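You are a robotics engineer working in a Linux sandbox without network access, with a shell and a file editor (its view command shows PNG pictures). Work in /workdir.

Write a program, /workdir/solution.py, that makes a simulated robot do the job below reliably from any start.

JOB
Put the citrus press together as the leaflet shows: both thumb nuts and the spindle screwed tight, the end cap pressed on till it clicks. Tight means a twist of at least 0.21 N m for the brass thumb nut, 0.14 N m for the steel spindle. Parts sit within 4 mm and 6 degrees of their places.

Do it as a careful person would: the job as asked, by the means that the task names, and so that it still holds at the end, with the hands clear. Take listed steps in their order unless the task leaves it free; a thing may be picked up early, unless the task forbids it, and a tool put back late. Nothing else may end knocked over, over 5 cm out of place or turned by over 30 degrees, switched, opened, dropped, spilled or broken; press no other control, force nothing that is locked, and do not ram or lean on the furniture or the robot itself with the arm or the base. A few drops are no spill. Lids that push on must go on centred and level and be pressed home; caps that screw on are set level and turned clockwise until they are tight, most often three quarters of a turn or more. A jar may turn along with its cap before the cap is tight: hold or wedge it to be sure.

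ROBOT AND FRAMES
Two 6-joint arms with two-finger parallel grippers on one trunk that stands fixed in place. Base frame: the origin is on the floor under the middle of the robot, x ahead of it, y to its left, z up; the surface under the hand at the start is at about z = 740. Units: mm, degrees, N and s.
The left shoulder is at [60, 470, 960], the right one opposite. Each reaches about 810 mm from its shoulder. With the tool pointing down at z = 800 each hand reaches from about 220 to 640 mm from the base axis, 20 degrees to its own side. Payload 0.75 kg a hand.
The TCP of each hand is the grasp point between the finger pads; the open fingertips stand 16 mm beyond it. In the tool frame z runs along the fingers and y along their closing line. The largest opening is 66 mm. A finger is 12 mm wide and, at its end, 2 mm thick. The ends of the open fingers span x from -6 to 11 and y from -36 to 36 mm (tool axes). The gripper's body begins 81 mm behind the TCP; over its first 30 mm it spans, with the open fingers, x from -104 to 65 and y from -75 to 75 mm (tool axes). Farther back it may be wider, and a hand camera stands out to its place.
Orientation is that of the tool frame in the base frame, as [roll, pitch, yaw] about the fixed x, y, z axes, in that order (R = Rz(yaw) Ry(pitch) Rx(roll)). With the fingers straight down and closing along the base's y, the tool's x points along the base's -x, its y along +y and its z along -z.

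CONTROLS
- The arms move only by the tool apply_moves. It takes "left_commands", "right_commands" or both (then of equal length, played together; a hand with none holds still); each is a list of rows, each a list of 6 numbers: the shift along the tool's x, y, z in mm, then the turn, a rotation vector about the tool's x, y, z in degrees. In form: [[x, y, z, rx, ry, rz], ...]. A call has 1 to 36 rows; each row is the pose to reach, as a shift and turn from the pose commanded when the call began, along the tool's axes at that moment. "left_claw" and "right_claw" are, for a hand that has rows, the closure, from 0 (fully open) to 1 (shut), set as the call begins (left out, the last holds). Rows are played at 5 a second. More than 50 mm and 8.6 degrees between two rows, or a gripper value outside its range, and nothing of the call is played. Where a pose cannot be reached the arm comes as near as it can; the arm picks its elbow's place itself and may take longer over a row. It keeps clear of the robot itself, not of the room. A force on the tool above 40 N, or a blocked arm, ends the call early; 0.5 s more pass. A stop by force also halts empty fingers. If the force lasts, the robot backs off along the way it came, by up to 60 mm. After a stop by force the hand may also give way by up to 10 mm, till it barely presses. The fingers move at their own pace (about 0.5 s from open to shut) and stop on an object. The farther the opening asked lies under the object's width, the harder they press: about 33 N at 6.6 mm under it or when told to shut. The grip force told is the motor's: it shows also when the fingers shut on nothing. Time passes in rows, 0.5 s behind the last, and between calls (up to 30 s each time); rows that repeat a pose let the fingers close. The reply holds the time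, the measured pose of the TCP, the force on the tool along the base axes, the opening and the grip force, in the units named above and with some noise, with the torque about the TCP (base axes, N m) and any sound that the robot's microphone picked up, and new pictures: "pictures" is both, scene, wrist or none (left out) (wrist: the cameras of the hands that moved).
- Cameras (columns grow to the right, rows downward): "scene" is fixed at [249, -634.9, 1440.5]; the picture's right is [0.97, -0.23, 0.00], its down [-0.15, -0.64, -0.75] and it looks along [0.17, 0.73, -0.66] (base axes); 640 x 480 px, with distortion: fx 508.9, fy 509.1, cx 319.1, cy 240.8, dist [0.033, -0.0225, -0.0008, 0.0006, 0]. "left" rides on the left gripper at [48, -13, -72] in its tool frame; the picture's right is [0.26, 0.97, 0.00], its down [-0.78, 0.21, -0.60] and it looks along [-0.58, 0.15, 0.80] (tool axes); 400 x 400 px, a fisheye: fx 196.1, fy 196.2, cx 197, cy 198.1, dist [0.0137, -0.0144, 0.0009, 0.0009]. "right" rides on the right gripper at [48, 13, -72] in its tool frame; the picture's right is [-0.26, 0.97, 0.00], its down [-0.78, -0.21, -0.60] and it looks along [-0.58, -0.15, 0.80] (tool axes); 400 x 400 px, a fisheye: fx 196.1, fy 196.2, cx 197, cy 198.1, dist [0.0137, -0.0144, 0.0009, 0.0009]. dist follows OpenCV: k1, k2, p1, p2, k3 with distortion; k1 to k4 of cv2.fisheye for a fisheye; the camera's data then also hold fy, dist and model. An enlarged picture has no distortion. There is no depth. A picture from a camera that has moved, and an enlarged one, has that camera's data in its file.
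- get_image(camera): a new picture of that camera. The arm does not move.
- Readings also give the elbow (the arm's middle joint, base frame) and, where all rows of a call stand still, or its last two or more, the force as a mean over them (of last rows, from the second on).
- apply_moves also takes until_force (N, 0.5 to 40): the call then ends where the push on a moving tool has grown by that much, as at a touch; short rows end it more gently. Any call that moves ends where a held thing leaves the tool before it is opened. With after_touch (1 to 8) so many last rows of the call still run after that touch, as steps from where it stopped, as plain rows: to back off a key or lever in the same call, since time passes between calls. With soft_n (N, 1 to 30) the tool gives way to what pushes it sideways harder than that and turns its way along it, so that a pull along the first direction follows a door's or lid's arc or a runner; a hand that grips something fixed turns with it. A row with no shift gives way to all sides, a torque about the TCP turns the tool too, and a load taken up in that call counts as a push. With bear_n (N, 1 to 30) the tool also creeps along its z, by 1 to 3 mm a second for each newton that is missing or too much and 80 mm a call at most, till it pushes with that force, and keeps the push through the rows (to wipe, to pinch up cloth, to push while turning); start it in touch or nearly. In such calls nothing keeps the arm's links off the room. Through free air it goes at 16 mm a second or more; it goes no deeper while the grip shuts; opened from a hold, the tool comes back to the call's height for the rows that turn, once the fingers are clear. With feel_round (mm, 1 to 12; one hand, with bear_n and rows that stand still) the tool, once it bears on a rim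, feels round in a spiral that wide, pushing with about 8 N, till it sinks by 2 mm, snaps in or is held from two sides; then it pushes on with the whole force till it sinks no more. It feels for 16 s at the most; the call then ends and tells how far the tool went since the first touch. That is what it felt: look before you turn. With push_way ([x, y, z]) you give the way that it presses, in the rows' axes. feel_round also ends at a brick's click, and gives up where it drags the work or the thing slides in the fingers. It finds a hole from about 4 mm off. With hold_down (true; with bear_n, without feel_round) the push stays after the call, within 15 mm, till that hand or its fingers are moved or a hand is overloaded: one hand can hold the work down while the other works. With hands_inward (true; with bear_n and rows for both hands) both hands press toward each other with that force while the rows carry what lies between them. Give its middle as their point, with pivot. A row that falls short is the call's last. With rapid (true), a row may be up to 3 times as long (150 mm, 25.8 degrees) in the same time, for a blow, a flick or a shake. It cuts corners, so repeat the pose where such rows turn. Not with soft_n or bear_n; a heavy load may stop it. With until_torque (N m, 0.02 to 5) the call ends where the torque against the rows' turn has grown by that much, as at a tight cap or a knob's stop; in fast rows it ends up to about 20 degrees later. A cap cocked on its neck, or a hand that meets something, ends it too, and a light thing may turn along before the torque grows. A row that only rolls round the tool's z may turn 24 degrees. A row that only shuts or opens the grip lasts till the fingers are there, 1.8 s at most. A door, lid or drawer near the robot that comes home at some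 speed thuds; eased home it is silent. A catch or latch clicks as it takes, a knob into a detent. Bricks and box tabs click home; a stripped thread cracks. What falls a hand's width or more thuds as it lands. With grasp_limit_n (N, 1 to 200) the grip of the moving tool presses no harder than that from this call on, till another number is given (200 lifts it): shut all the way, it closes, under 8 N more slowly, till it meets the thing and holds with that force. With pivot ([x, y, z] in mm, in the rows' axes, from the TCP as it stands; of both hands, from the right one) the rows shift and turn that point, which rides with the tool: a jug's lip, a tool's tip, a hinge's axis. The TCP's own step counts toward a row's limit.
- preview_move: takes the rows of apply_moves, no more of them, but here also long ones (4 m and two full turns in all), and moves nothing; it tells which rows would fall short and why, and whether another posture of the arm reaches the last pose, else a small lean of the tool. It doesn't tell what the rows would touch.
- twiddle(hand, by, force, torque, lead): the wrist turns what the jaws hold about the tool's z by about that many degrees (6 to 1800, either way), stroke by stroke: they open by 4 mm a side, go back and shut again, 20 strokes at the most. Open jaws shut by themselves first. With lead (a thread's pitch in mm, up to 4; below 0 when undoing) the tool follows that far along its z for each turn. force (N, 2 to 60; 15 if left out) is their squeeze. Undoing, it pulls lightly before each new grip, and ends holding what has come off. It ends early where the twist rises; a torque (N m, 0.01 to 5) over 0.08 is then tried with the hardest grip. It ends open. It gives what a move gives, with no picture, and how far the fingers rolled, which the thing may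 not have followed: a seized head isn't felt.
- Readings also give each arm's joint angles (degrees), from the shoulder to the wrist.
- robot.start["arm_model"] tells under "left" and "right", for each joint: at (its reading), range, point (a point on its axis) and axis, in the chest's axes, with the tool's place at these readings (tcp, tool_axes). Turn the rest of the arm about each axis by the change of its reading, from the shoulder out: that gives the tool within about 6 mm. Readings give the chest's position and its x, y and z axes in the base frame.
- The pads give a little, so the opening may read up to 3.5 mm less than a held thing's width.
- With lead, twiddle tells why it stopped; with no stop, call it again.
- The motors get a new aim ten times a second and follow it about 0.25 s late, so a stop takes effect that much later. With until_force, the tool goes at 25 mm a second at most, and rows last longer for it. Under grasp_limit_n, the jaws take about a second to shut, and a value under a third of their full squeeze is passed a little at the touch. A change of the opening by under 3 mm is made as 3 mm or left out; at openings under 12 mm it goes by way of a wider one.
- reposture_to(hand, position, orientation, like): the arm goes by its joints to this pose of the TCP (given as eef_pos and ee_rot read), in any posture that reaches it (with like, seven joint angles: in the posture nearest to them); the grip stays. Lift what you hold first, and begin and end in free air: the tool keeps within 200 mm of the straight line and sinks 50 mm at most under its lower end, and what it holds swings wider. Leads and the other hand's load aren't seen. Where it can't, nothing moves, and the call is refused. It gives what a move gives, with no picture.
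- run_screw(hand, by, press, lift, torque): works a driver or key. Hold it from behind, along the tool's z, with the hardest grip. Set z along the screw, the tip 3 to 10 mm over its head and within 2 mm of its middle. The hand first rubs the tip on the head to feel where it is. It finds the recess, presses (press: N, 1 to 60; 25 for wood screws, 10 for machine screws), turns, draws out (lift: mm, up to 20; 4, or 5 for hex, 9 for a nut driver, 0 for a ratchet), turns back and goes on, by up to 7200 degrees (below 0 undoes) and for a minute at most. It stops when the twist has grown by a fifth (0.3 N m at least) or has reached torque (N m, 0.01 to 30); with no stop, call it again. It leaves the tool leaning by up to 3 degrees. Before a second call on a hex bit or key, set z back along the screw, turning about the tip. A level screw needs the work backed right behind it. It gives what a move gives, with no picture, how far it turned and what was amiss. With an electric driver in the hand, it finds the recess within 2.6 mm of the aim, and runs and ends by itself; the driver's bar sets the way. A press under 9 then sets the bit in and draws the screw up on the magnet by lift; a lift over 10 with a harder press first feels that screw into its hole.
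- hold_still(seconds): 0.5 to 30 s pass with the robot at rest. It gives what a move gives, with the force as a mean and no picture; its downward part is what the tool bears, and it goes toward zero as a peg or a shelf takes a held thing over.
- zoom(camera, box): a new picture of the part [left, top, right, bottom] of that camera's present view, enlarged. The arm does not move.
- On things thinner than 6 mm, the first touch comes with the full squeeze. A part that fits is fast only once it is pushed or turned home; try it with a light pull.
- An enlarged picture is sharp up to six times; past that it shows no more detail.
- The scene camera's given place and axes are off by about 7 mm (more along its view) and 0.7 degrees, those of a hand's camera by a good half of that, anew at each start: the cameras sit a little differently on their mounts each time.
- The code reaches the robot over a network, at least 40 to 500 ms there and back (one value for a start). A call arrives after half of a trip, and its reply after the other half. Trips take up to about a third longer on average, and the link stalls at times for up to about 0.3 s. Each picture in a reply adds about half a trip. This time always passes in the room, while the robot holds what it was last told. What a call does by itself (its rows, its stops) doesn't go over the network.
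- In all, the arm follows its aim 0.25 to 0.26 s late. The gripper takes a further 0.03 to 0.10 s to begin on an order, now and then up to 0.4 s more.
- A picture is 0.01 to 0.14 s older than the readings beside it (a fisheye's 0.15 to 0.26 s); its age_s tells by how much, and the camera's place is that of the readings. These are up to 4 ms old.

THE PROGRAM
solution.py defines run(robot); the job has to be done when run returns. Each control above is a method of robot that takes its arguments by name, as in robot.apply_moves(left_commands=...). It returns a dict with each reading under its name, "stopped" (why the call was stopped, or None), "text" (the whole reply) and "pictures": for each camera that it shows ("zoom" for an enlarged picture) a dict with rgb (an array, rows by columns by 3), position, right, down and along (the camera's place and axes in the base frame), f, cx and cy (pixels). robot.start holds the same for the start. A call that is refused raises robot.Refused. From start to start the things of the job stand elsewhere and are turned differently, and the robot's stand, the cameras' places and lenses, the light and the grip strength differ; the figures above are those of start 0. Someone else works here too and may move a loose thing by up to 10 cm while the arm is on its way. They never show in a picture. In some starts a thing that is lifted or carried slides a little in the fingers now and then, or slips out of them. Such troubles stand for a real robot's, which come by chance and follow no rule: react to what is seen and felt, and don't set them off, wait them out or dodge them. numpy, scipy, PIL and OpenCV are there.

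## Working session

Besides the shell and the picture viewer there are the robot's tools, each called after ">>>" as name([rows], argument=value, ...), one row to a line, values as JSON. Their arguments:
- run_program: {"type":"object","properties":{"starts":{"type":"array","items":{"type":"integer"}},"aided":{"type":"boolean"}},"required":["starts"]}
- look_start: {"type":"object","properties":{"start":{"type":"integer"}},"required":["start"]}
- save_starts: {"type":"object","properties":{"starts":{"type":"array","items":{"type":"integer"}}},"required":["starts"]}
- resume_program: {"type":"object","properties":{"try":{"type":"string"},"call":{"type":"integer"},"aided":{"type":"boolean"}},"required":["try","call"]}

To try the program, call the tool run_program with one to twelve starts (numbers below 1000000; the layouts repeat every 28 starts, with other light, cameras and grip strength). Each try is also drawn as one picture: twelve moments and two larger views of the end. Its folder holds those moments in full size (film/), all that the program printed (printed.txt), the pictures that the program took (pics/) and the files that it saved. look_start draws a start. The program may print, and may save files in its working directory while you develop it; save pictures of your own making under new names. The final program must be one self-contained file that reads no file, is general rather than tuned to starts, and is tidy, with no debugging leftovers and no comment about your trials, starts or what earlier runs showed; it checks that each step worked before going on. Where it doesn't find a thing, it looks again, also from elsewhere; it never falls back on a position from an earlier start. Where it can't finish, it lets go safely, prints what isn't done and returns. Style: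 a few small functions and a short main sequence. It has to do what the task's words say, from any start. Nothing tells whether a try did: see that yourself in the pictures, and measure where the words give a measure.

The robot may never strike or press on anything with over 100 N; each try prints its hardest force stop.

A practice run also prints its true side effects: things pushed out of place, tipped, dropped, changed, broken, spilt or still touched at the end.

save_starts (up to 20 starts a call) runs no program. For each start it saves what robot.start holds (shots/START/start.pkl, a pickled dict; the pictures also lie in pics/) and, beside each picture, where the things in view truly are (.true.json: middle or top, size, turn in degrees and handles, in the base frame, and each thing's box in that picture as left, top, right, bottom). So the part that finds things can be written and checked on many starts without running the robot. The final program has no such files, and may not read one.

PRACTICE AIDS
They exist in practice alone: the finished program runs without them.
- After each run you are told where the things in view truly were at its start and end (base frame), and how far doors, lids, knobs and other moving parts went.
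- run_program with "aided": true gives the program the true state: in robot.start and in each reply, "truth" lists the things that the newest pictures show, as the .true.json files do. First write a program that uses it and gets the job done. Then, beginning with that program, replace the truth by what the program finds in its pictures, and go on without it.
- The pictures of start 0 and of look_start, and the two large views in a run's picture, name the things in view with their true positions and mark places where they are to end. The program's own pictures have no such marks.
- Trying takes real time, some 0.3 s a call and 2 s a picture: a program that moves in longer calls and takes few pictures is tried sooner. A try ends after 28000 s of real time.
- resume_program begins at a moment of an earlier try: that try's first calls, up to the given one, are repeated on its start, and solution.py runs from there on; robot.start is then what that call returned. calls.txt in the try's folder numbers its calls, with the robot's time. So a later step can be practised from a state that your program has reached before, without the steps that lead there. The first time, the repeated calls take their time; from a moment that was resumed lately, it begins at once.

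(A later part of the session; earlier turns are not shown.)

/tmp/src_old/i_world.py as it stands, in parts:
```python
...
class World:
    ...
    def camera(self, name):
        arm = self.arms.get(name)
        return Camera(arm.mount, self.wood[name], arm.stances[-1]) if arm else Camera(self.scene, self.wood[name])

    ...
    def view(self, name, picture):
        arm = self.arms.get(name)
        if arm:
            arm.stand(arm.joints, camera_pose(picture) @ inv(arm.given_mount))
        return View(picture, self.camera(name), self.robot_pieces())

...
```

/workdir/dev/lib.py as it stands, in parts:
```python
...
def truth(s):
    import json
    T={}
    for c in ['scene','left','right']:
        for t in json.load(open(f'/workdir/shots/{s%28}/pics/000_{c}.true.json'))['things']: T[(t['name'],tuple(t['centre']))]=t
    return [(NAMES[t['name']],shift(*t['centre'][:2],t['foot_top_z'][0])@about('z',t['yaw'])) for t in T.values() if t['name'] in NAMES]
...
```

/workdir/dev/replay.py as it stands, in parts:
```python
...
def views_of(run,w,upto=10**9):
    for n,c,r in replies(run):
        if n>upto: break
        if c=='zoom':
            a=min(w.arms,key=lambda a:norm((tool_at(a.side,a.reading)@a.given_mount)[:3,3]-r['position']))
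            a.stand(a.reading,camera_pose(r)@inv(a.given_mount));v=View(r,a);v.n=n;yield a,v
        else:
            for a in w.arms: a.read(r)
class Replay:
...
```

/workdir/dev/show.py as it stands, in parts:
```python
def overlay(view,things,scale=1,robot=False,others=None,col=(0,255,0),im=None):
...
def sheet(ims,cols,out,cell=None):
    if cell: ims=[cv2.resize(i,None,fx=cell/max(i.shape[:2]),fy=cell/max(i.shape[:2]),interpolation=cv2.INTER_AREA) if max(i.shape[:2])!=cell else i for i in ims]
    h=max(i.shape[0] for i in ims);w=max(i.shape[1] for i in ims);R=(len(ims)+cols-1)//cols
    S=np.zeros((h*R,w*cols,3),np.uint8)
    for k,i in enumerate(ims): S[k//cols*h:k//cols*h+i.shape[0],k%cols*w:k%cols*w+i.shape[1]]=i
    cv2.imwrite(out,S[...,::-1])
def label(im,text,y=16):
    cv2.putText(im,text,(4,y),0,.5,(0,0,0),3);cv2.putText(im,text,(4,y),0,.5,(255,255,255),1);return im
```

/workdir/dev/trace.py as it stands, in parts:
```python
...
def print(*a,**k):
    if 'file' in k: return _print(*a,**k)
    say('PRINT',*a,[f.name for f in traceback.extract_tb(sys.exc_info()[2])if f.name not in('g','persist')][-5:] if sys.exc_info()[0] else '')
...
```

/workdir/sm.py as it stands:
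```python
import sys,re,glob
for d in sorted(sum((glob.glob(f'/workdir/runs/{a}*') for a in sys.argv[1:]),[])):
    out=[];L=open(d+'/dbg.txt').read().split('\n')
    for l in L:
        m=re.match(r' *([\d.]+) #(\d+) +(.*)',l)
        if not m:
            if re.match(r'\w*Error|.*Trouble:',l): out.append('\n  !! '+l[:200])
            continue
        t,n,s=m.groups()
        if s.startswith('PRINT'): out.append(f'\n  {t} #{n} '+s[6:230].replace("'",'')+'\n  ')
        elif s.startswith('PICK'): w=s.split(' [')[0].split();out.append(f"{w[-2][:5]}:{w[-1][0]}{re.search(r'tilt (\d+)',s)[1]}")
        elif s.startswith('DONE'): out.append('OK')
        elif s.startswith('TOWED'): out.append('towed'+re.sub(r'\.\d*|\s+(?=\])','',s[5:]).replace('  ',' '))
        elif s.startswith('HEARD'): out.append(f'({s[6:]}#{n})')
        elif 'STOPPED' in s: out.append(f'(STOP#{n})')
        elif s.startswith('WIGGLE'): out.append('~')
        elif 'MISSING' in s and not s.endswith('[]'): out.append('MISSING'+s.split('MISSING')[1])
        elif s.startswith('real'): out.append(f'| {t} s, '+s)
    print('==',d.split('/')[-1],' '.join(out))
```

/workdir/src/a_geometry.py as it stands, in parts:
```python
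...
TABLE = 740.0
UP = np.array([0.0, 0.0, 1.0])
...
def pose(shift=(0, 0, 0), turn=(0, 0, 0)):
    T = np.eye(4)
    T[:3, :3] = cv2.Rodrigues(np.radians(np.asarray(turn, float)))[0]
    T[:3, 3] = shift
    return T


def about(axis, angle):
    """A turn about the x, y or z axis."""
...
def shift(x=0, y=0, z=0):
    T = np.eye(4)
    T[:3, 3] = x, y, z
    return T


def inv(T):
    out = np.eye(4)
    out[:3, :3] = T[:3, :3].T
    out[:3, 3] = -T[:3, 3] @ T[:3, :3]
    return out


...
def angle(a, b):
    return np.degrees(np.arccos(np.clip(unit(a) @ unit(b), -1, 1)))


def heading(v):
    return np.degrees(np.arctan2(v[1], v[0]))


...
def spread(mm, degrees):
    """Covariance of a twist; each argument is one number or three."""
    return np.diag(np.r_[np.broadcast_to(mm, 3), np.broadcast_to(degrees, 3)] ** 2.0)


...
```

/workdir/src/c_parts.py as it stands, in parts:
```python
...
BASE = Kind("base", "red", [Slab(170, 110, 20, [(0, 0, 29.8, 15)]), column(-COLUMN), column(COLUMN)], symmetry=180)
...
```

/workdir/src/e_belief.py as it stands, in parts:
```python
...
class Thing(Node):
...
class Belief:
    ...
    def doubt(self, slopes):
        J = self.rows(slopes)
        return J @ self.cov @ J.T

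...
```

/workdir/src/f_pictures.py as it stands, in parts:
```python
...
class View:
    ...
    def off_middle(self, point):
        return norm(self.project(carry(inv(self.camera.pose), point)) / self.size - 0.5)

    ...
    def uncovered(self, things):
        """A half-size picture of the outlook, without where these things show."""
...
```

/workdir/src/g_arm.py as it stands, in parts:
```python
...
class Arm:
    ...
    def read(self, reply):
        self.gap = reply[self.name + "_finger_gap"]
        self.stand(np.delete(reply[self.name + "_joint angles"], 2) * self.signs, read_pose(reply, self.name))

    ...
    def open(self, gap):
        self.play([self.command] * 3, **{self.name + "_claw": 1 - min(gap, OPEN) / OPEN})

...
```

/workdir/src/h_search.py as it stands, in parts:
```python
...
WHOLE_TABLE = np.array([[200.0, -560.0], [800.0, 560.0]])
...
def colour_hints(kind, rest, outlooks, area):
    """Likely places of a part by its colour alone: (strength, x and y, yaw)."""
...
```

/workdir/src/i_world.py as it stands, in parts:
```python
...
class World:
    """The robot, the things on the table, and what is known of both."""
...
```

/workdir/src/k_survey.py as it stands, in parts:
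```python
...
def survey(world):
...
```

```bash
cd /workdir && python3 sm.py 031; echo; head -40 runs/031_start8/dbg.txt; echo; head -40 runs/031_start19/dbg.txt; ls runs/031_start8 runs/031_start8/pics | head -80
```

```text
== 031_start0 handw:l0 towed [408 70] 53 nut:l0 towed [377 85] 32 dish:l45 OK beake:l50 OK sleev:r55 OK sleev:l55 OK brack:l10 OK cone:l60 OK sieve:l25 
  723.2 #458 Trouble: apply_moves was refused: row 20 steps farther than a row can; nothing moved [follow, play, act, call, call]
   sieve:l35 sieve:l0 OK reame:r0 reame:l35 OK sprin:r35 OK sprin:l35 OK plate:l0 OK bridg:l0 OK nut:l0 
  1172.2 #831 Trouble: the thumb nut is not where it was [screw_on, put_in, pass_gate, watch, confirm]
   nut:l0 OK (STOP#1000) 
  1397.6 #1000 Trouble: stopped in row 21 (left hand): the held thing left the tool; the commanded pose is now the measured one [screw_on, roll]
   (STOP#1089) 
  1474.1 #1089 Trouble: stopped in row 10 (left hand): the held thing left the tool; the commanded pose is now the measured one [screw_on, roll]
   (STOP#1174) 
  1544.6 #1174 Trouble: stopped in row 21 (left hand): the held thing left the tool; the commanded pose is now the measured one [screw_on, roll]
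   (STOP#1266) 
  1627.7 #1266 Trouble: stopped in row 11 (left hand): the held thing left the tool; the commanded pose is now the measured one [screw_on, roll]
   (STOP#1351) 
  1696.7 #1351 Trouble: stopped in row 12 (left hand): the held thing left the tool; the commanded pose is now the measured one [screw_on, roll]
   (STOP#1437) 
  1765.5 #1437 Trouble: stopped in row 15 (left hand): the held thing left the tool; the commanded pose is now the measured one [screw_on, roll]
   
  1765.5 #1437 Given up (too many tries). Not done: thumb nut, thumb nut, spindle, handwheel, end cap [run]
   | 1765.5 s, real 2025 s cpu 532 s
== 031_start19 
  54.0 #41 Given up (the base was not found). Not done: drip dish, beaker, sleeve, sleeve, bracket, juice cone, pip sieve, reamer, spring, spring, press plate, bridge, thumb nut, thumb nut, spindle, handwheel, end cap [run, survey,
   | 54.0 s, real 76 s cpu 27 s
== 031_start2 plate:l0 plate:l0 bridg:l0 cone:r25 cap:l0 towed [469 43] -16 towed [381 88] -23 towed [370 111] -13 dish:l45 OK beake:l60 OK sleev:r62 OK sleev:r62 OK brack:l10 OK cone:r45 OK sieve:r45 OK reame:r45 
  885.3 #599 Trouble: the reamer is not where it was [put_in, fetch, watch, confirm]
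   
  893.3 #603 Trouble: the right arm cannot go there in a straight line [get_clear, put_down, go, go]
   
  895.2 #605 Trouble: the right arm cannot go there in a straight line [get_clear, put_down, go, go]
   
  896.7 #607 Trouble: the right arm cannot go there in a straight line [get_clear, put_down, go, go]
   
  898.2 #610 Trouble: the right arm cannot go there in a straight line [get_clear, put_down, go, go]
   
  900.1 #612 Trouble: the right arm cannot go there in a straight line [get_clear, put_down, go, go]
   
  901.6 #614 Trouble: the right arm cannot go there in a straight line [get_clear, put_down, go, go]
   
  901.6 #614 Given up (too many tries). Not done: reamer, spring, spring, press plate, bridge, thumb nut, thumb nut, spindle, handwheel, end cap [run]
   | 901.6 s, real 867 s cpu 171 s
== 031_start3 sleev:l0 sprin:l0 spind:l90 cap:l0 handw:l0 towed [501 101] 17 towed [401 91] 10 towed [373 95] 17 dish:l45 OK beake:l50 OK sleev:l62 OK sleev:r55 ~ OK brack:l10 OK cone:l45 OK sieve:l45 OK reame:r45 OK sprin:l0 OK sprin:l55 OK plate:l0 OK bridg:l0 OK nut:l0 OK (STOP#886) 
  1356.3 #886 Trouble: stopped in row 10 (left hand): the held thing left the tool; the commanded pose is now the measured one [screw_on, roll]
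   (STOP#971) 
  1436.9 #971 Trouble: stopped in row 12 (left hand): the held thing left the tool; the commanded pose is now the measured one [screw_on, roll]
   (STOP#1056) 
  1516.4 #1056 Trouble: stopped in row 21 (left hand): the held thing left the tool; the commanded pose is now the measured one [screw_on, roll]
   OK nut:l38 OK (STOP#1267) 
  1822.6 #1267 Trouble: stopped in row 20 (left hand): the held thing left the tool; the commanded pose is now the measured one [screw_on, roll]
   (STOP#1359) 
  1911.2 #1359 Trouble: stopped in row 20 (left hand): the held thing left the tool; the commanded pose is now the measured one [screw_on, roll]
   OK spind:l40 OK OK handw:l25 OK cap:l37 OK (snap#1646) OK 
  2375.2 #1652 The press is put together. 
   | 2375.2 s, real 2443 s cpu 323 s
== 031_start5 plate:l25 brack:l10 nut:l0 
  267.8 #175 Trouble: the thumb nut is not where it was [bring_base_near, set_down, put_down, confirm]
   towed [450 45] 101 nut:l0 
  390.6 #276 Trouble: the thumb nut is not where it was [bring_base_near, set_down, pick, approach, confirm]
   nut:l25 towed [410 128] 109 towed [393 138] 101 dish:l45 ~ ~ OK beake:r35 beake:l50 OK sleev:r55 OK sleev:r55 sleev:l55 OK brack:l10 (STOP#676) (thud#676) 
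  1030.7 #676 Trouble: stopped in row 2 (left hand): the held thing left the tool; the commanded pose is now the measured one [go, go, follow, follow, play]
   MISSING ['bracket'] 
  1094.8 #752 Trouble: the bracket was not found [put_in, fetch]
   MISSING ['bracket'] 
  1157.6 #822 Trouble: the bracket was not found [put_in, fetch]
   MISSING ['bracket'] 
  1219.6 #891 Trouble: the bracket was not found [put_in, fetch]
   MISSING ['bracket'] 
  1283.4 #963 Trouble: the bracket was not found [put_in, fetch]
   MISSING ['bracket'] 
  1347.1 #1035 Trouble: the bracket was not found [put_in, fetch]
   MISSING ['bracket'] 
  1408.0 #1103 Trouble: the bracket was not found [put_in, fetch]
   
  1408.0 #1103 Given up (too many tries). Not done: bracket, juice cone, pip sieve, reamer, spring, spring, press plate, bridge, thumb nut, thumb nut, spindle, handwheel, end cap [run]
   | 1408.0 s, real 1291 s cpu 242 s
== 031_start8 
  58.7 #35 Given up (the base was not found). Not done: drip dish, beaker, sleeve, sleeve, bracket, juice cone, pip sieve, reamer, spring, spring, press plate, bridge, thumb nut, thumb nut, spindle, handwheel, end cap [run, survey,
   | 58.7 s, real 51 s cpu 11 s

   7.6 #3     follow l 15 to [  4. -28. 124. -40.  70.  75.] dq [-0.4 -0.3  0.3  0.5 -0.2 -0.3]
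  26.7 #13     follow l 16 to [-68.   0.  98.  41.  67.  24.] dq [-0.2  0.  -0.2 -0.3  0.1  0.2]
  45.8 #23     follow l 44 to [-14. -19. 137. -92.  39. -78.] dq [-0.2  0.2  0.  -0.1 -0.1  0.7]
  58.7 #30     follow l 24 to [ -3.  11.  88. -47.  88.  15.] dq [ 0.1  0.1 -0.2  0.3 -0.  -0.1]
  58.7 #35 PRINT Given up (the base was not found). Not done: drip dish, beaker, sleeve, sleeve, bracket, juice cone, pip sieve, reamer, spring, spring, press plate, bridge, thumb nut, thumb nut, spindle, handwheel, end cap ['run', 'survey', 'calibrate']
  58.7 #35 real 51 s cpu 11 s

   6.9 #3     follow l 15 to [  4. -28. 124. -40.  70.  75.] dq [-0.2  0.   0.5 -0.1 -0.4  0.5]
  25.6 #15     follow l 16 to [-68.   0.  98.  41.  67.  24.] dq [-0.1 -0.2  0.1 -0.4 -0.2 -0. ]
  40.6 #25     follow l 44 to [-14. -19. 137. -92.  39. -78.] dq [ 0.3  0.  -0.   0.6  0.3  0.2]
  54.0 #34     follow l 24 to [ -3.  11.  88. -47.  88.  15.] dq [-0.2  0.2 -0.3  0.3 -0.1 -0.2]
  54.0 #41 PRINT Given up (the base was not found). Not done: drip dish, beaker, sleeve, sleeve, bracket, juice cone, pip sieve, reamer, spring, spring, press plate, bridge, thumb nut, thumb nut, spindle, handwheel, end cap ['run', 'survey', 'calibrate']
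  54.0 #41 real 76 s cpu 27 s
runs/031_start8:
calls.txt
dbg.txt
film
film.png
log.pkl
pics
printed.txt
solution.py

runs/031_start8/pics:
000_left.json
000_left.png
000_right.json
000_right.png
000_scene.json
000_scene.png
009_zoom.json
009_zoom.png
010_zoom.json
010_zoom.png
011_zoom.json
011_zoom.png
012_zoom.json
012_zoom.png
013_zoom.json
013_zoom.png
014_zoom.json
014_zoom.png
018_zoom.json
018_zoom.png
019_zoom.json
019_zoom.png
020_zoom.json
020_zoom.png
021_zoom.json
021_zoom.png
022_zoom.json
022_zoom.png
023_zoom.json
023_zoom.png
024_zoom.json
024_zoom.png
031_zoom.json
031_zoom.png
032_zoom.json
032_zoom.png
033_zoom.json
033_zoom.png
034_zoom.json
034_zoom.png
035_zoom.json
035_zoom.png
039_zoom.json
039_zoom.png
040_zoom.json
040_zoom.png
041_zoom.json
041_zoom.png
042_zoom.json
042_zoom.png
043_zoom.json
043_zoom.png
```

```bash
cd /workdir && cat mont.py; cat dev/replay.py | head -60; python3 mont.py v/a.jpg 7 0.55 runs/031_start8/pics/0[0-4][0-9]_zoom.png; python3 mont.py v/b.jpg 7 0.55 runs/031_start19/pics/0[0-5][0-9]_zoom.png; cat runs/031_start8/calls.txt | head -20
```

```text
import sys
from PIL import Image
def mont(files,out,cols=2,scale=1.0):
    ims=[Image.open(f).convert('RGB') for f in files]
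    ims=[i.resize((int(i.width*scale),int(i.height*scale)),Image.LANCZOS) for i in ims]
    w=max(i.width for i in ims);h=max(i.height for i in ims)
    rows=(len(ims)+cols-1)//cols
    M=Image.new('RGB',(w*cols,h*rows))
    for k,i in enumerate(ims): M.paste(i,((k%cols)*w,(k//cols)*h))
    M.save(out)
if __name__=='__main__':
    mont(sys.argv[4:],sys.argv[1],int(sys.argv[2]),float(sys.argv[3]))
import json
def replies(run):
    "yields (n, control, reply or picture)"
    log=[l for l in pickle.load(open(f'{run}/log.pkl','rb'))];k=0;files=iter(sorted(glob.glob(f'{run}/pics/*_zoom.json'),key=lambda f:int(f.split('/')[-1].split('_')[0])))
    for line in open(f'{run}/calls.txt'):
        n,_,_,c=line.split()[:4];n=int(n)
        if c=='zoom':
            f=next(files);p=json.load(open(f));p['rgb']=cv2.imread(f[:-4]+'png')[...,::-1];yield n,c,p
        elif k<len(log): yield n,c,log[k][3];k+=1
def views_of(run,w,upto=10**9):
    for n,c,r in replies(run):
        if n>upto: break
        if c=='zoom':
            a=min(w.arms,key=lambda a:norm((tool_at(a.side,a.reading)@a.given_mount)[:3,3]-r['position']))
            a.stand(a.reading,camera_pose(r)@inv(a.given_mount));v=View(r,a);v.n=n;yield a,v
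        else:
            for a in w.arms: a.read(r)
class Replay:
    "plays back a run's replies whatever is asked"
    class Refused(Exception): pass
    def __init__(s,run,start=None):
        s.start=start or pickle.load(open(f'/workdir/shots/{int(run.split("start")[-1].split("_")[0])}/start.pkl','rb'));s.it=replies(run)
    def __getattr__(s,c):
        def f(**k):
            n,got,r=next(s.it)
            if got!=c: raise SystemExit(f'replay diverged at {n}: asked {c}, recorded {got}')
            return {'pictures':{'zoom':r}} if c=='zoom' else r
        return f
1 1.6 s apply_moves
2 3.4 s apply_moves
3 7.6 s apply_moves
4 8.8 s reposture_to
5 12.1 s apply_moves
6 13.4 s reposture_to
7 13.9 s zoom
8 14.7 s zoom
9 15.6 s zoom
10 16.3 s zoom
11 17.0 s zoom
12 19.8 s zoom
13 26.7 s apply_moves
14 27.2 s zoom
15 27.9 s zoom
16 28.7 s zoom
17 29.4 s zoom
18 30.2 s zoom
19 31.0 s zoom
20 31.9 s zoom
```

View /workdir/v/a.jpg

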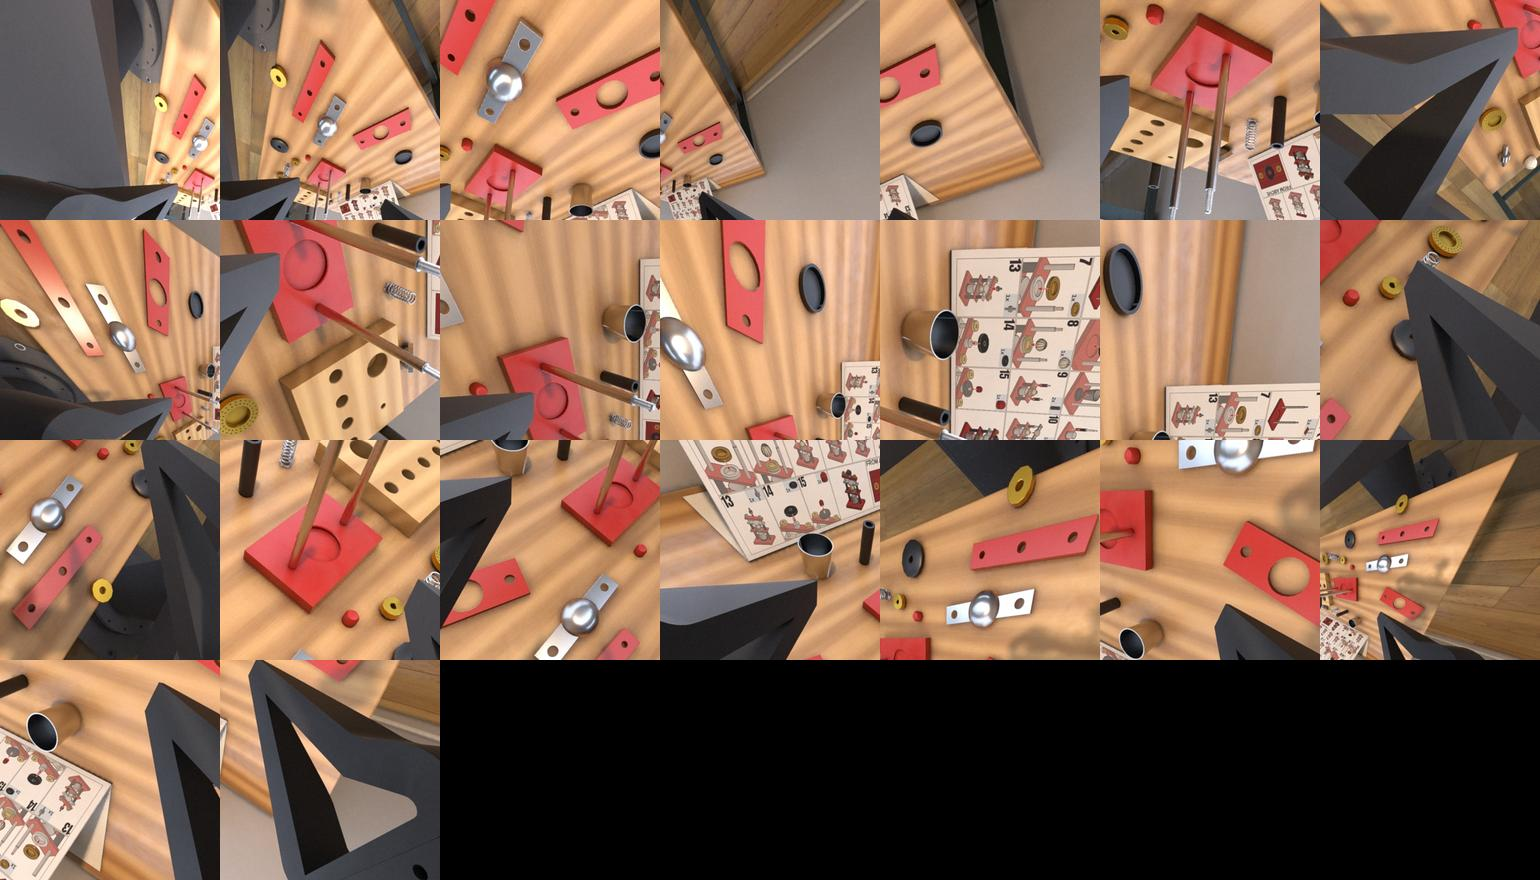

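View /workdir/v/b.jpg

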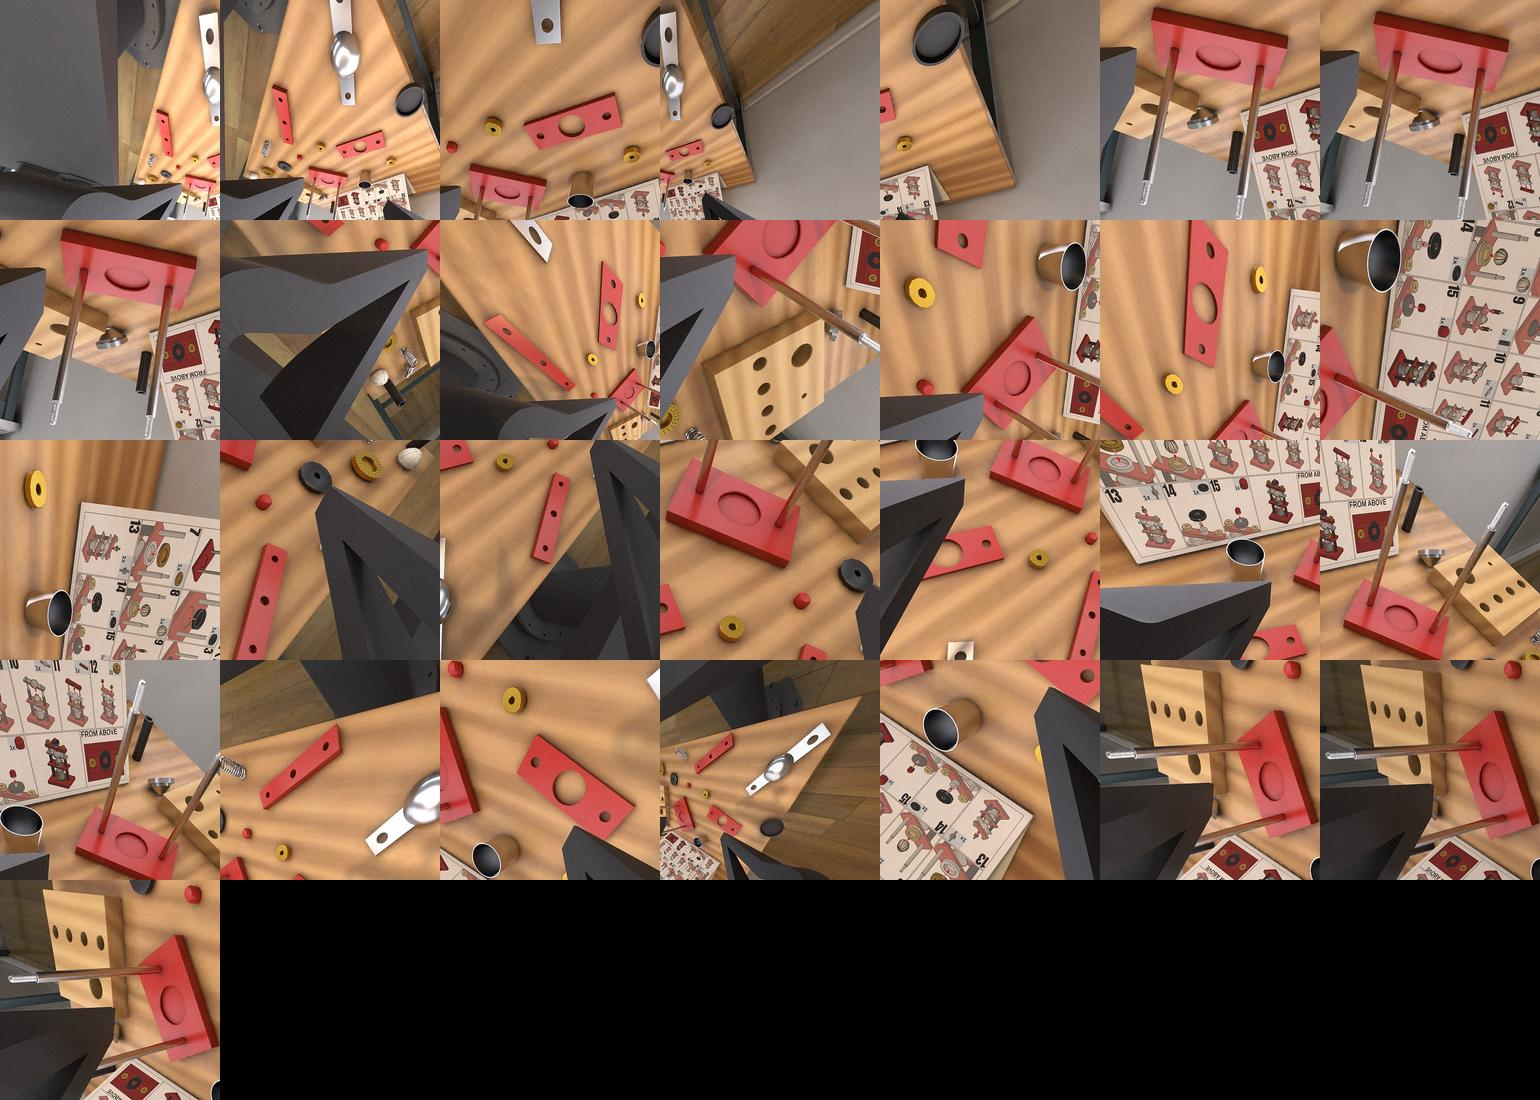

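```bash
cd /workdir && cat dev/lib.py; cat > dev/w1.py <<'E'
import sys,glob;sys.path.insert(0,'/workdir/dev')
exec(open('/workdir/dev/lib.py').read())
E
head -30 dev/u10.py; cat dev/s3.py | head -40
```

```text
import glob,pickle,time,sys,os
exec(''.join(open(f).read() for f in sorted(glob.glob('/workdir/src/[a-y]_*.py'))))
exec(open('/workdir/dev/show.py').read())
np.set_printoptions(precision=2,suppress=True,linewidth=200)
class Fake:
    def __init__(s,start): s.start=start
NAMES={'press base':BASE,'black drip dish':DISH,'juice beaker':BEAKER,'wide red bracket':BRACKET,'juice cone':CONE,'brass pip sieve':SIEVE,'ribbed reamer':REAMER,'black sleeve':SLEEVE,'return spring':SPRING,'domed press plate':PLATE,'narrow red bridge':BRIDGE,'black handwheel':WHEEL,'brass thumb nut':NUT,'steel spindle':SPINDLE}
def truth(s):
    import json
    T={}
    for c in ['scene','left','right']:
        for t in json.load(open(f'/workdir/shots/{s%28}/pics/000_{c}.true.json'))['things']: T[(t['name'],tuple(t['centre']))]=t
    return [(NAMES[t['name']],shift(*t['centre'][:2],t['foot_top_z'][0])@about('z',t['yaw'])) for t in T.values() if t['name'] in NAMES]
exec(open('/workdir/dev/dbg.py').read().split('import types')[1].split('def show_things')[0].split('def checkpoint')[0]+'class Kept'+open('/workdir/dev/dbg.py').read().split('class Kept')[1].split('def show_things')[0]);DBG={}
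__name__='x';exec(open('/workdir/dev/u9.py').read())
for run in('012_start1','012_start15'):
    solve(run,['c','G']);solve(run,['c','w','G'],True)
    E,D=solve(run,['c','w'])
    if run.endswith('t1'):
      for e,d in list(zip(E,D))[:26]:
        M=d[3]@d[4]@shift(z=100);X=transfer(M)@e;sd=np.sqrt(np.diag(np.linalg.inv(d[5])))
        print(d[1].round(),'e',e.round(1),'at base',X[:3].round(1),'sd',sd[3:],'%.2f'%d[6])
# offline: plans the tow and all moves on the surveyed layouts
exec(open('/workdir/dev/s1.py').read().split("if __name__")[0])
def surveyed(s):
    f=f'/tmp/w{s}.pkl'
    if not os.path.exists(f):
        w,views=load(s);search(w,views,WHOLE_TABLE);pickle.dump((w,0,0),open(f,'wb'))
    w=Unp(open(f,'rb')).load()[0];x,y,_=np.vstack([carry(t.pose,t.kind.skin) for t in w.things]).T;w.tabletop=Hull(grid((x.min(),670),(y.min(),y.max())));w.failed=[];return w
def set_down(move):
    print('   aside',move.thing.kind.name,move.arm.name[0],move.thing.middle[:2].round(),move.place.frame[:2,3],'%.1f'%move.cost,move.hold.tilt);move.arm.world.settle(move.thing,move.place.frame)
def tow(p):
    T=p.trail[min(len(p.trail)-1,10)];print('   tow',p.arm.name,p.x,round(heading(p.way)),len(p.trail),p.hold.tilt,'->',T[:2,3].round(),round(heading(T[:2,0])));p.world.settle(p.world.base,T)
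def plan_all(w):
    t0=time.time();out=[]
    try:
        bring_base_near(w);print('   %.0f s'%(time.time()-t0))
        for task,p,*th in STEPS:
            goal=frame_at(w,p,p.seat+p.slide)
            for _ in range(6):
                m,final=next_move(w,[t for t in w.loose() if t.kind is p.kind],goal)
                out.append('%s%s:%s%d(%.1f)'%('' if final else '>',m.thing.kind.name.split()[-1][:4],m.arm.name[0],m.hold.tilt,m.cost))
                if final: break
                w.settle(m.thing,m.place.frame)
            else: raise Trouble('loop '+p.kind.name)
            w.settle(m.thing,frame_at(w,p,p.seat));w.belief.attach(m.thing,w.base,spread(1,1))
            if task is not put_in and not visits(w,m.thing,frame_at(w,p,p.seat+5))(w.arms[0],UPRIGHT[p.kind]): out.append('NOT-OVER')
            if th: m.thing.local=shift(p.x,0,th[0].end)
    except Trouble as e: print('TROUBLE',e)
    print(' '.join(out),'%.0f s'%(time.time()-t0),flush=True)
if __name__=='__main__':
  for s in map(int,sys.argv[1:]):
    w=surveyed(s);print('==',s,w.base.middle.round(),[k.name for k in missing(w)]);plan_all(w)
```

```bash
cd /workdir && cat > dev/w1.py <<'E'
exec(open('/workdir/dev/lib.py').read());exec(open('/workdir/dev/replay.py').read())
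ims=[]
_fit=fit;_cand=candidates
def fit(view,kind,e,d,o,tries=0):
    s=_fit(view,kind,e,d,o,tries)
    if tries>=20:
        print('  fit',s and (round(s.found,2),s.count,round(s.surprise,1)))
        if s:
            t=Thing(BASE);t.local=view.camera.pose@s.pose;t0=Thing(BASE);t0.local=view.camera.pose@e
            im=overlay(view,[t0],col=(0,0,255));ims.append(label(overlay(view,[t],im=im),'%.2f %d'%(s.found,s.count)));print('    ',t.pose[:3,3],angle(t.pose[:3,2],UP))
    return s
def candidates(*a,**k):
    r=_cand(*a,**k);print('cands',[(round(m,2),T[:2,3].round(),round(heading(T[:2,0]))) for m,_,T in r]);return r
for run in sys.argv[1:]:
    w=World(Replay('/workdir/runs/'+run));print(run,[t[1][:3,3] for t in truth(int(run.split('start')[1])) if t[0] is BASE])
    try: survey(w)
    except (Trouble,SystemExit) as e: print(e)
sheet(ims,4,'/workdir/v/a.jpg')
E
python3 dev/w1.py 031_start8 031_start19
```

```text
031_start8 [array([480., -21., 740.])]
cands [(np.float64(0.72), array([508., -92.]), 98)]
  fit (np.float32(0.39), 619, np.float64(1.8))
     [494.04 -98.24 753.48] 5.02965722169468
cands []
cands []
cands []
the base was not found
031_start19 [array([540., -32., 740.])]
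cands [(np.float64(0.89), array([ 548., -122.]), -150), (np.float64(0.84), array([ 544., -117.]), -152), (np.float64(0.65), array([ 544., -143.]), 23)]
  fit (np.float32(0.4), 650, np.float64(1.8))
     [ 539.78 -106.42  744.4 ] 3.076875473835341
  fit (np.float32(0.41), 658, np.float64(2.6))
     [529.32 -95.36 756.  ] 2.9373796767629687
  fit (np.float32(0.5), 667, np.float64(4.4))
     [ 539.28 -112.1   752.08] 6.766660322210041
cands []
cands [(np.float64(0.7), array([ 581., -120.]), -149), (np.float64(0.7), array([631., -98.]), 123)]
  fit (np.float32(0.34), 514, np.float64(1.1))
     [ 578.78 -110.48  748.18] 1.2120388688101877
  fit (np.float32(0.35), 435, np.float64(1.3))
     [648.46 -78.07 744.66] 1.737321124851528
cands [(np.float64(0.85), array([ 547., -117.]), -149), (np.float64(0.84), array([ 545., -116.]), -152), (np.float64(0.81), array([ 543., -123.]), 30)]
  fit (np.float32(0.4), 516, np.float64(2.0))
     [ 538.4  -101.83  752.7 ] 1.8226235366437347
  fit (np.float32(0.43), 525, np.float64(2.8))
     [533.14 -91.7  758.91] 3.1131963147451733
  fit (np.float32(0.39), 386, np.float64(2.0))
     [524.7  -78.59 683.65] 4.559430829439475
the base was not found
```

View /workdir/v/a.jpg

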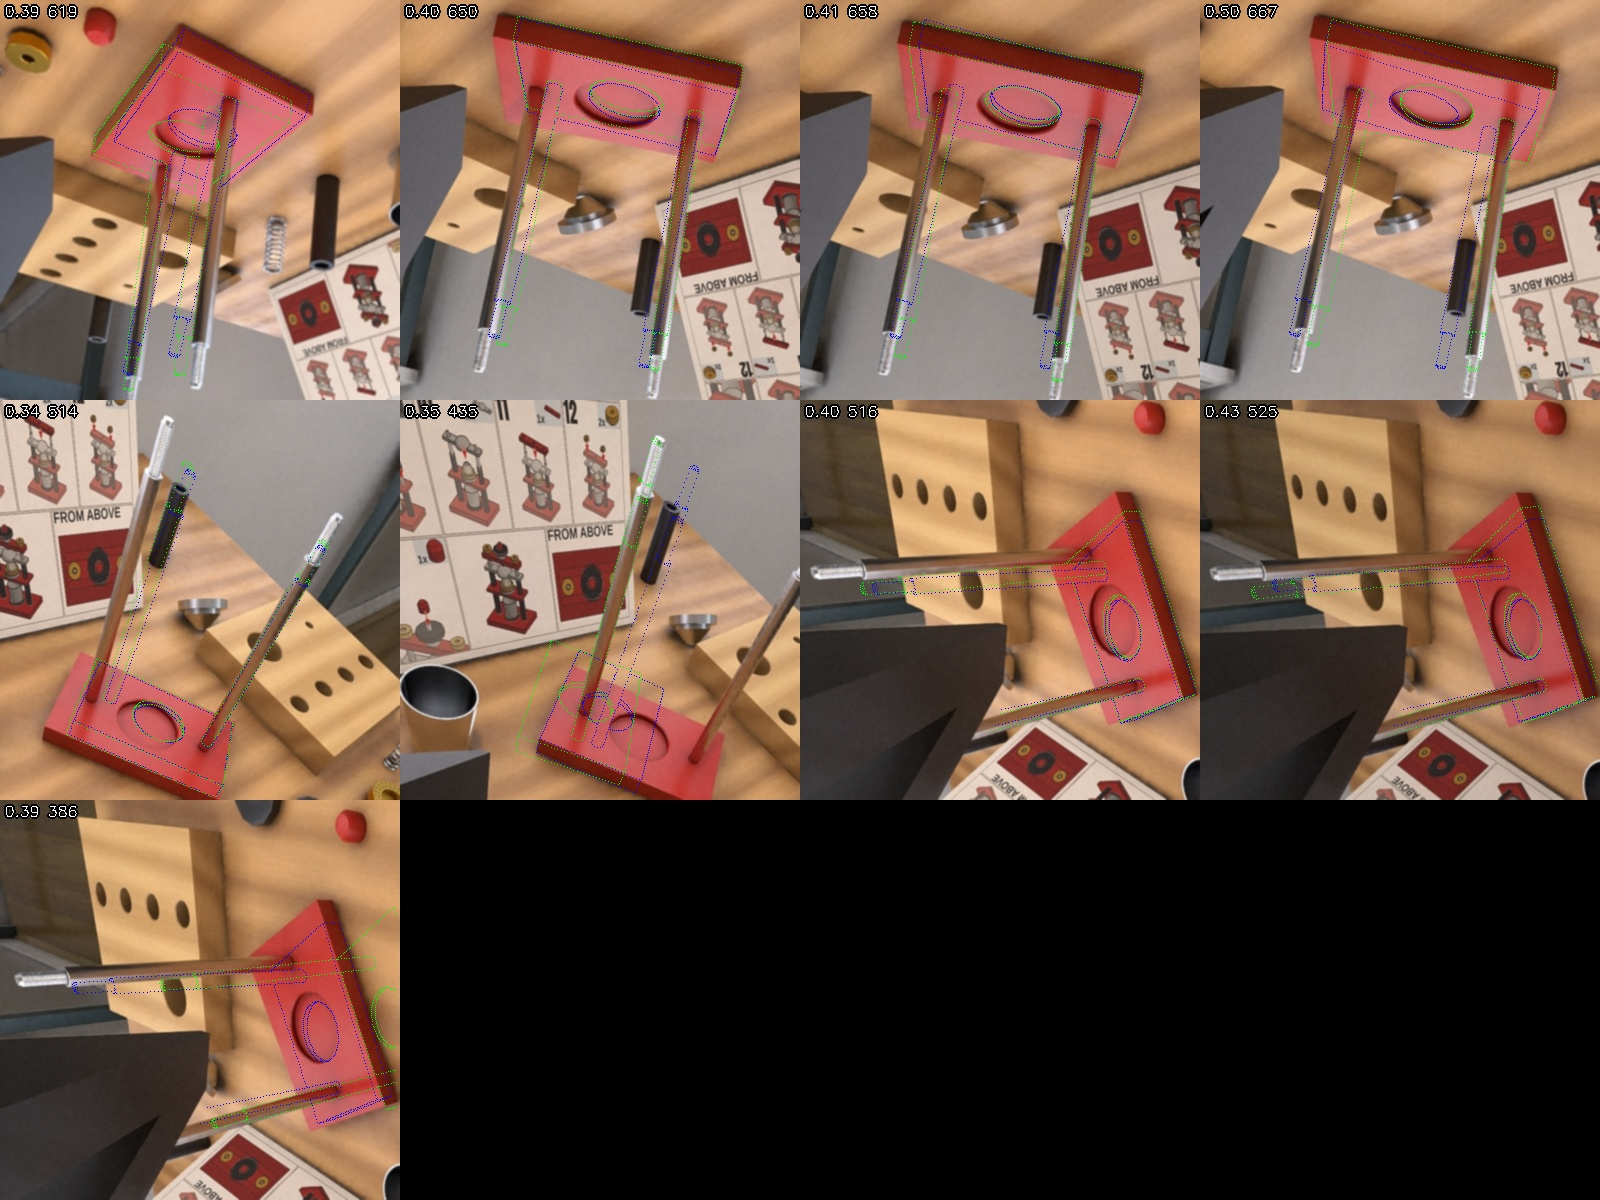

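```bash
cd /workdir && cat > dev/w2.py <<'E'
exec(open('/workdir/dev/lib.py').read());exec(open('/workdir/dev/replay.py').read())
ims=[]
def sight_base(view,T):
    tried=[]
    for far,turn in itertools.product((1,.88,1.13,.77),(0,90)):
        e=inv(view.camera.pose)@T@about('z',turn);e[:3,3]*=far
        s=inv(e)[:3,3];doubt=spread(8,(3,3,6));doubt[:3,:3]+=0.05**2*np.outer(s,s)
        seen=fit(view,BASE,e,doubt,[],10)
        if seen and seen.count>250:
            tried.append((seen.found,seen,far,turn))
            if seen.found>.7: break
    return max(tried,key=first,default=None)
for run in sys.argv[1:]:
    w=World(Replay('/workdir/runs/'+run));group=[]
    for a,v in views_of('/workdir/runs/'+run,w,45):
        if group and group[-1].camera.stance is not v.camera.stance: groups=globals().setdefault('G',[]);G.append(group);group=[]
        group.append(v)
    G.append(group)
    for g in G:
        hints=colour_hints(BASE,np.eye(4),{v:v.uncovered([]) for v in g},WHOLE_TABLE)
        print(run,[(round(float(m),2),p.round(),int(y)) for m,p,y in hints])
        m,p,y=hints[0];T=shift(*p,TABLE)@about('z',y)
        v=min(g,key=lambda v:v.off_middle(T[:3,3]+100*UP));t0=time.time();r=sight_base(v,T)
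        print('   ',r and (r[0],r[1].count,r[1].surprise,r[2:]),'%.1f s'%(time.time()-t0))
        if r: t=Thing(BASE);t.local=v.camera.pose@r[1].pose;ims.append(label(overlay(v,[t]),'%.2f'%r[0]))
    G=[]
sheet(ims,4,'/workdir/v/a.jpg')
E
python3 dev/w2.py 031_start8 031_start19
```

```text
031_start8 [(0.4, array([494., -62.]), 96), (0.31, array([ 497., -158.]), 120), (0.27, array([302., 184.]), 120), (0.24, array([512.,  -2.]), 12), (0.2, array([ 527., -215.]), 120), (0.19, array([449., -17.]), 168)]
    None 2.2 s
031_start8 [(0.46, array([506., -56.]), 108), (0.43, array([491., 238.]), 60), (0.41, array([ 497., -164.]), 120), (0.28, array([302., 181.]), 120), (0.28, array([464.,  -8.]), 12), (0.26, array([ 530., -218.]), 120)]
    None 2.5 s
031_start8 [(0.4, array([ 497., -161.]), 120), (0.4, array([506., -56.]), 108), (0.25, array([464.,  -8.]), 12), (0.24, array([ 527., -218.]), 120), (0.18, array([ 464., -104.]), 120), (0.18, array([527.,   4.]), 36)]
    (np.float32(0.38662824), 551, np.float64(2.988350634313075), (0.88, 0)) 4.9 s
031_start8 [(0.6, array([452.,  13.]), 96), (0.3, array([446.,  76.]), 96), (0.29, array([431., 268.]), 48), (0.28, array([464., -53.]), 96), (0.2, array([512., -11.]), 12)]
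    None 2.6 s
031_start8 [(0.46, array([455.,  -2.]), 96), (0.26, array([473., -62.]), 108), (0.18, array([518.,  -8.]), 168), (0.18, array([446.,  61.]), 96)]
    (np.float32(0.7867809), 552, np.float64(4.362292646364913), (0.88, 0)) 2.2 s
031_start8 [(0.54, array([452.,  13.]), 96), (0.28, array([446.,  76.]), 120), (0.24, array([515., -35.]), 156), (0.21, array([452., -50.]), 48)]
    (np.float32(0.78172016), 403, np.float64(2.3134466434135343), (1, 0)) 0.2 s
031_start8 [(0.22, array([458., 274.]), 48), (0.21, array([395., 265.]), 0), (0.19, array([467.,  49.]), 0), (0.19, array([413.,  82.]), 0), (0.19, array([473., 112.]), 48), (0.14, array([437., 214.]), 60)]
    (np.float32(0.118998475), 437, np.float64(2.5435515669965825), (1, 90)) 5.8 s
031_start8 [(0.08, array([728., 145.]), 24), (0.07, array([785., 172.]), 168), (0.06, array([782., 109.]), 120)]
    (np.float32(0.32268575), 287, np.float64(1.7099602948175772), (0.88, 90)) 4.3 s
031_start8 [(0.31, array([470., -95.]), 72), (0.22, array([512., -47.]), 96), (0.19, array([ 524., -128.]), 96), (0.16, array([449., -35.]), 108), (0.11, array([ 467., -158.]), 84)]
    (np.float32(0.08882382), 371, np.float64(1.150337629378305), (0.88, 90)) 4.4 s
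031_start8 [(0.25, array([314., 199.]), 120), (0.13, array([347., 145.]), 84), (0.13, array([284., 142.]), 96), (0.13, array([362., 241.]), 24), (0.12, array([260., 235.]), 168), (0.09, array([308., 277.]), 120)]
    (np.float32(0.17632283), 532, np.float64(2.3634750619752554), (0.88, 90)) 5.9 s
031_start8 [(0.48, array([518., -47.]), 96), (0.46, array([ 509., -125.]), 120), (0.3, array([491.,  10.]), 168), (0.29, array([ 539., -182.]), 120), (0.18, array([554.,   7.]), 24)]
    (np.float32(0.7401007), 577, np.float64(3.570286582281175), (1, 0)) 0.7 s
031_start8 [(0.47, array([515., -44.]), 96), (0.46, array([ 509., -125.]), 120), (0.29, array([ 542., -179.]), 120), (0.29, array([533.,  16.]), 12), (0.23, array([470.,   1.]), 168)]
    (np.float32(0.7528265), 381, np.float64(3.6777095724597606), (1, 0)) 0.3 s
031_start8 [(0.14, array([788.,  22.]), 72), (0.11, array([794., -41.]), 60), (0.11, array([785.,  85.]), 84), (0.08, array([494.,  -5.]), 0), (0.08, array([545.,  34.]), 0), (0.08, array([596.,  -5.]), 0)]
    (np.float32(0.28751206), 379, np.float64(2.3662376337924216), (1.13, 0)) 4.0 s
031_start8 [(0.35, array([437., -80.]), 108), (0.34, array([ 470., -137.]), 84), (0.29, array([296., 184.]), 108), (0.22, array([419., -20.]), 96), (0.21, array([ 437., -191.]), 96), (0.18, array([494., -35.]), 12)]
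    None 2.8 s
031_start8 [(0.45, array([497., -35.]), 12), (0.4, array([497., 232.]), 60), (0.31, array([ 497., -167.]), 12), (0.3, array([296., 181.]), 60), (0.29, array([485., -98.]), 24), (0.22, array([434., -47.]), 12)]
    None 2.0 s
031_start8 [(0.12, array([794., -56.]), 84), (0.09, array([776.,  34.]), 0), (0.07, array([458., 262.]), 0), (0.07, array([521., 262.]), 0), (0.07, array([584., 262.]), 0), (0.06, array([719., -11.]), 144)]
    (np.float32(0.3436082), 345, np.float64(2.5017618667993715), (1.13, 0)) 3.9 s
031_start19 [(0.57, array([569., -98.]), 120), (0.52, array([ 503., -143.]), 120), (0.48, array([494., 157.]), 60), (0.39, array([ 767., -284.]), 144), (0.32, array([278.,  49.]), 132), (0.32, array([509., -77.]), 12)]
    None 1.9 s
031_start19 [(0.46, array([ 569., -101.]), 120), (0.45, array([ 503., -143.]), 120), (0.27, array([512., -74.]), 12), (0.22, array([ 791., -263.]), 168), (0.19, array([ 563., -164.]), 12), (0.15, array([575., -38.]), 48)]
    (np.float32(0.77868533), 709, np.float64(4.528056039260282), (0.88, 90)) 2.0 s
031_start19 [(0.46, array([ 569., -101.]), 120), (0.45, array([ 503., -143.]), 120), (0.26, array([512., -74.]), 12), (0.23, array([ 791., -260.]), 168), (0.19, array([ 563., -164.]), 12), (0.15, array([569., -38.]), 48)]
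    (np.float32(0.793097), 689, np.float64(4.503223259613335), (0.88, 90)) 2.0 s
031_start19 [(0.46, array([ 569., -101.]), 120), (0.45, array([ 503., -143.]), 120), (0.26, array([512., -74.]), 12), (0.22, array([ 794., -263.]), 168), (0.19, array([ 563., -164.]), 12), (0.15, array([572., -38.]), 48)]
    (np.float32(0.7870328), 706, np.float64(4.51520859910579), (0.88, 90)) 2.2 s
031_start19 [(0.14, array([416.,  25.]), 0), (0.13, array([479.,  25.]), 0), (0.11, array([452.,  82.]), 120), (0.08, array([449., -32.]), 120), (0.07, array([386.,  82.]), 168)]
    None 3.8 s
031_start19 [(0.72, array([500.,  43.]), 36), (0.32, array([458., 241.]), 48), (0.31, array([446.,  10.]), 36), (0.29, array([653.,   4.]), 84), (0.28, array([545.,  88.]), 48), (0.24, array([638., -71.]), 60)]
    (np.float32(0.7469565), 428, np.float64(3.019581096800124), (1, 0)) 0.5 s
031_start19 [(0.41, array([515.,  61.]), 132), (0.3, array([452., 244.]), 48), (0.27, array([578.,  73.]), 12), (0.22, array([536., 121.]), 72), (0.19, array([659.,   1.]), 72), (0.17, array([776., 109.]), 96)]
    (np.float32(0.7905089), 286, np.float64(4.835945444794345), (1, 90)) 0.9 s
031_start19 [(0.28, array([311.,  61.]), 132), (0.18, array([476., -92.]), 0), (0.15, array([329., 121.]), 120), (0.15, array([ 539., -107.]), 0), (0.15, array([356.,  10.]), 96), (0.14, array([ 494., -152.]), 108)]
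    (np.float32(0.111489855), 422, np.float64(1.3349223806781751), (0.77, 90)) 5.8 s
031_start19 [(0.29, array([317.,  64.]), 132), (0.16, array([326., 127.]), 120), (0.15, array([356.,  13.]), 96), (0.14, array([266., 103.]), 120), (0.14, array([284.,  10.]), 36), (0.13, array([389.,  67.]), 24)]
    (np.float32(0.16623965), 298, np.float64(5.067061205077136), (0.77, 0)) 4.3 s
031_start19 [(0.57, array([617., -80.]), 120), (0.57, array([ 548., -122.]), 120), (0.32, array([554., -59.]), 12), (0.25, array([311.,  58.]), 132), (0.22, array([470., 145.]), 0), (0.22, array([533., 145.]), 0)]
    (np.float32(0.80422986), 512, np.float64(4.678801201365398), (0.88, 90)) 1.8 s
031_start19 [(0.5, array([617., -80.]), 120), (0.49, array([ 548., -122.]), 120), (0.29, array([557., -59.]), 12), (0.22, array([ 794., -161.]), 60), (0.19, array([ 620., -143.]), 24), (0.16, array([ 788., -230.]), 84)]
    (np.float32(0.7530102), 555, np.float64(4.642035166987312), (0.88, 90)) 2.0 s
031_start19 [(0.5, array([617., -80.]), 120), (0.45, array([ 548., -122.]), 120), (0.27, array([557., -59.]), 72), (0.22, array([ 794., -158.]), 60), (0.19, array([ 620., -143.]), 24), (0.16, array([605., -17.]), 108)]
    (np.float32(0.7556735), 489, np.float64(5.1384264293497655), (1, 90)) 1.1 s
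031_start19 [(0.34, array([278.,  52.]), 132), (0.29, array([ 485., -161.]), 132), (0.23, array([ 431., -128.]), 108), (0.18, array([488., -98.]), 48), (0.17, array([296., 112.]), 108), (0.16, array([203., 100.]), 168)]
    (np.float32(0.17372268), 477, np.float64(3.889285061499863), (0.77, 0)) 4.7 s
031_start19 [(0.55, array([ 575., -104.]), 120), (0.46, array([ 497., -158.]), 120), (0.43, array([506., 154.]), 60), (0.35, array([278.,  52.]), 132), (0.33, array([ 776., -302.]), 144), (0.3, array([503., -95.]), 24)]
    None 1.3 s
031_start19 [(0.51, array([ 575., -107.]), 120), (0.49, array([ 497., -155.]), 120), (0.29, array([ 779., -308.]), 132), (0.27, array([506., -92.]), 24), (0.22, array([ 569., -170.]), 12), (0.21, array([ 797., -248.]), 0)]
    (np.float32(0.8277969), 559, np.float64(5.051245565707388), (0.88, 90)) 1.9 s
031_start19 [(0.51, array([ 575., -104.]), 120), (0.49, array([ 497., -155.]), 120), (0.29, array([ 779., -305.]), 132), (0.28, array([506., -92.]), 24), (0.22, array([ 569., -167.]), 12), (0.2, array([ 797., -245.]), 0)]
    (np.float32(0.85008043), 564, np.float64(5.816345367472326), (0.77, 90)) 3.8 s
031_start19 [(0.51, array([ 575., -104.]), 120), (0.48, array([ 497., -155.]), 120), (0.29, array([ 779., -305.]), 132), (0.27, array([506., -92.]), 24), (0.22, array([ 569., -167.]), 12), (0.2, array([ 797., -245.]), 0)]
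    (np.float32(0.8314294), 549, np.float64(5.837292979990659), (0.77, 90)) 3.8 s
```

View /workdir/v/a.jpg

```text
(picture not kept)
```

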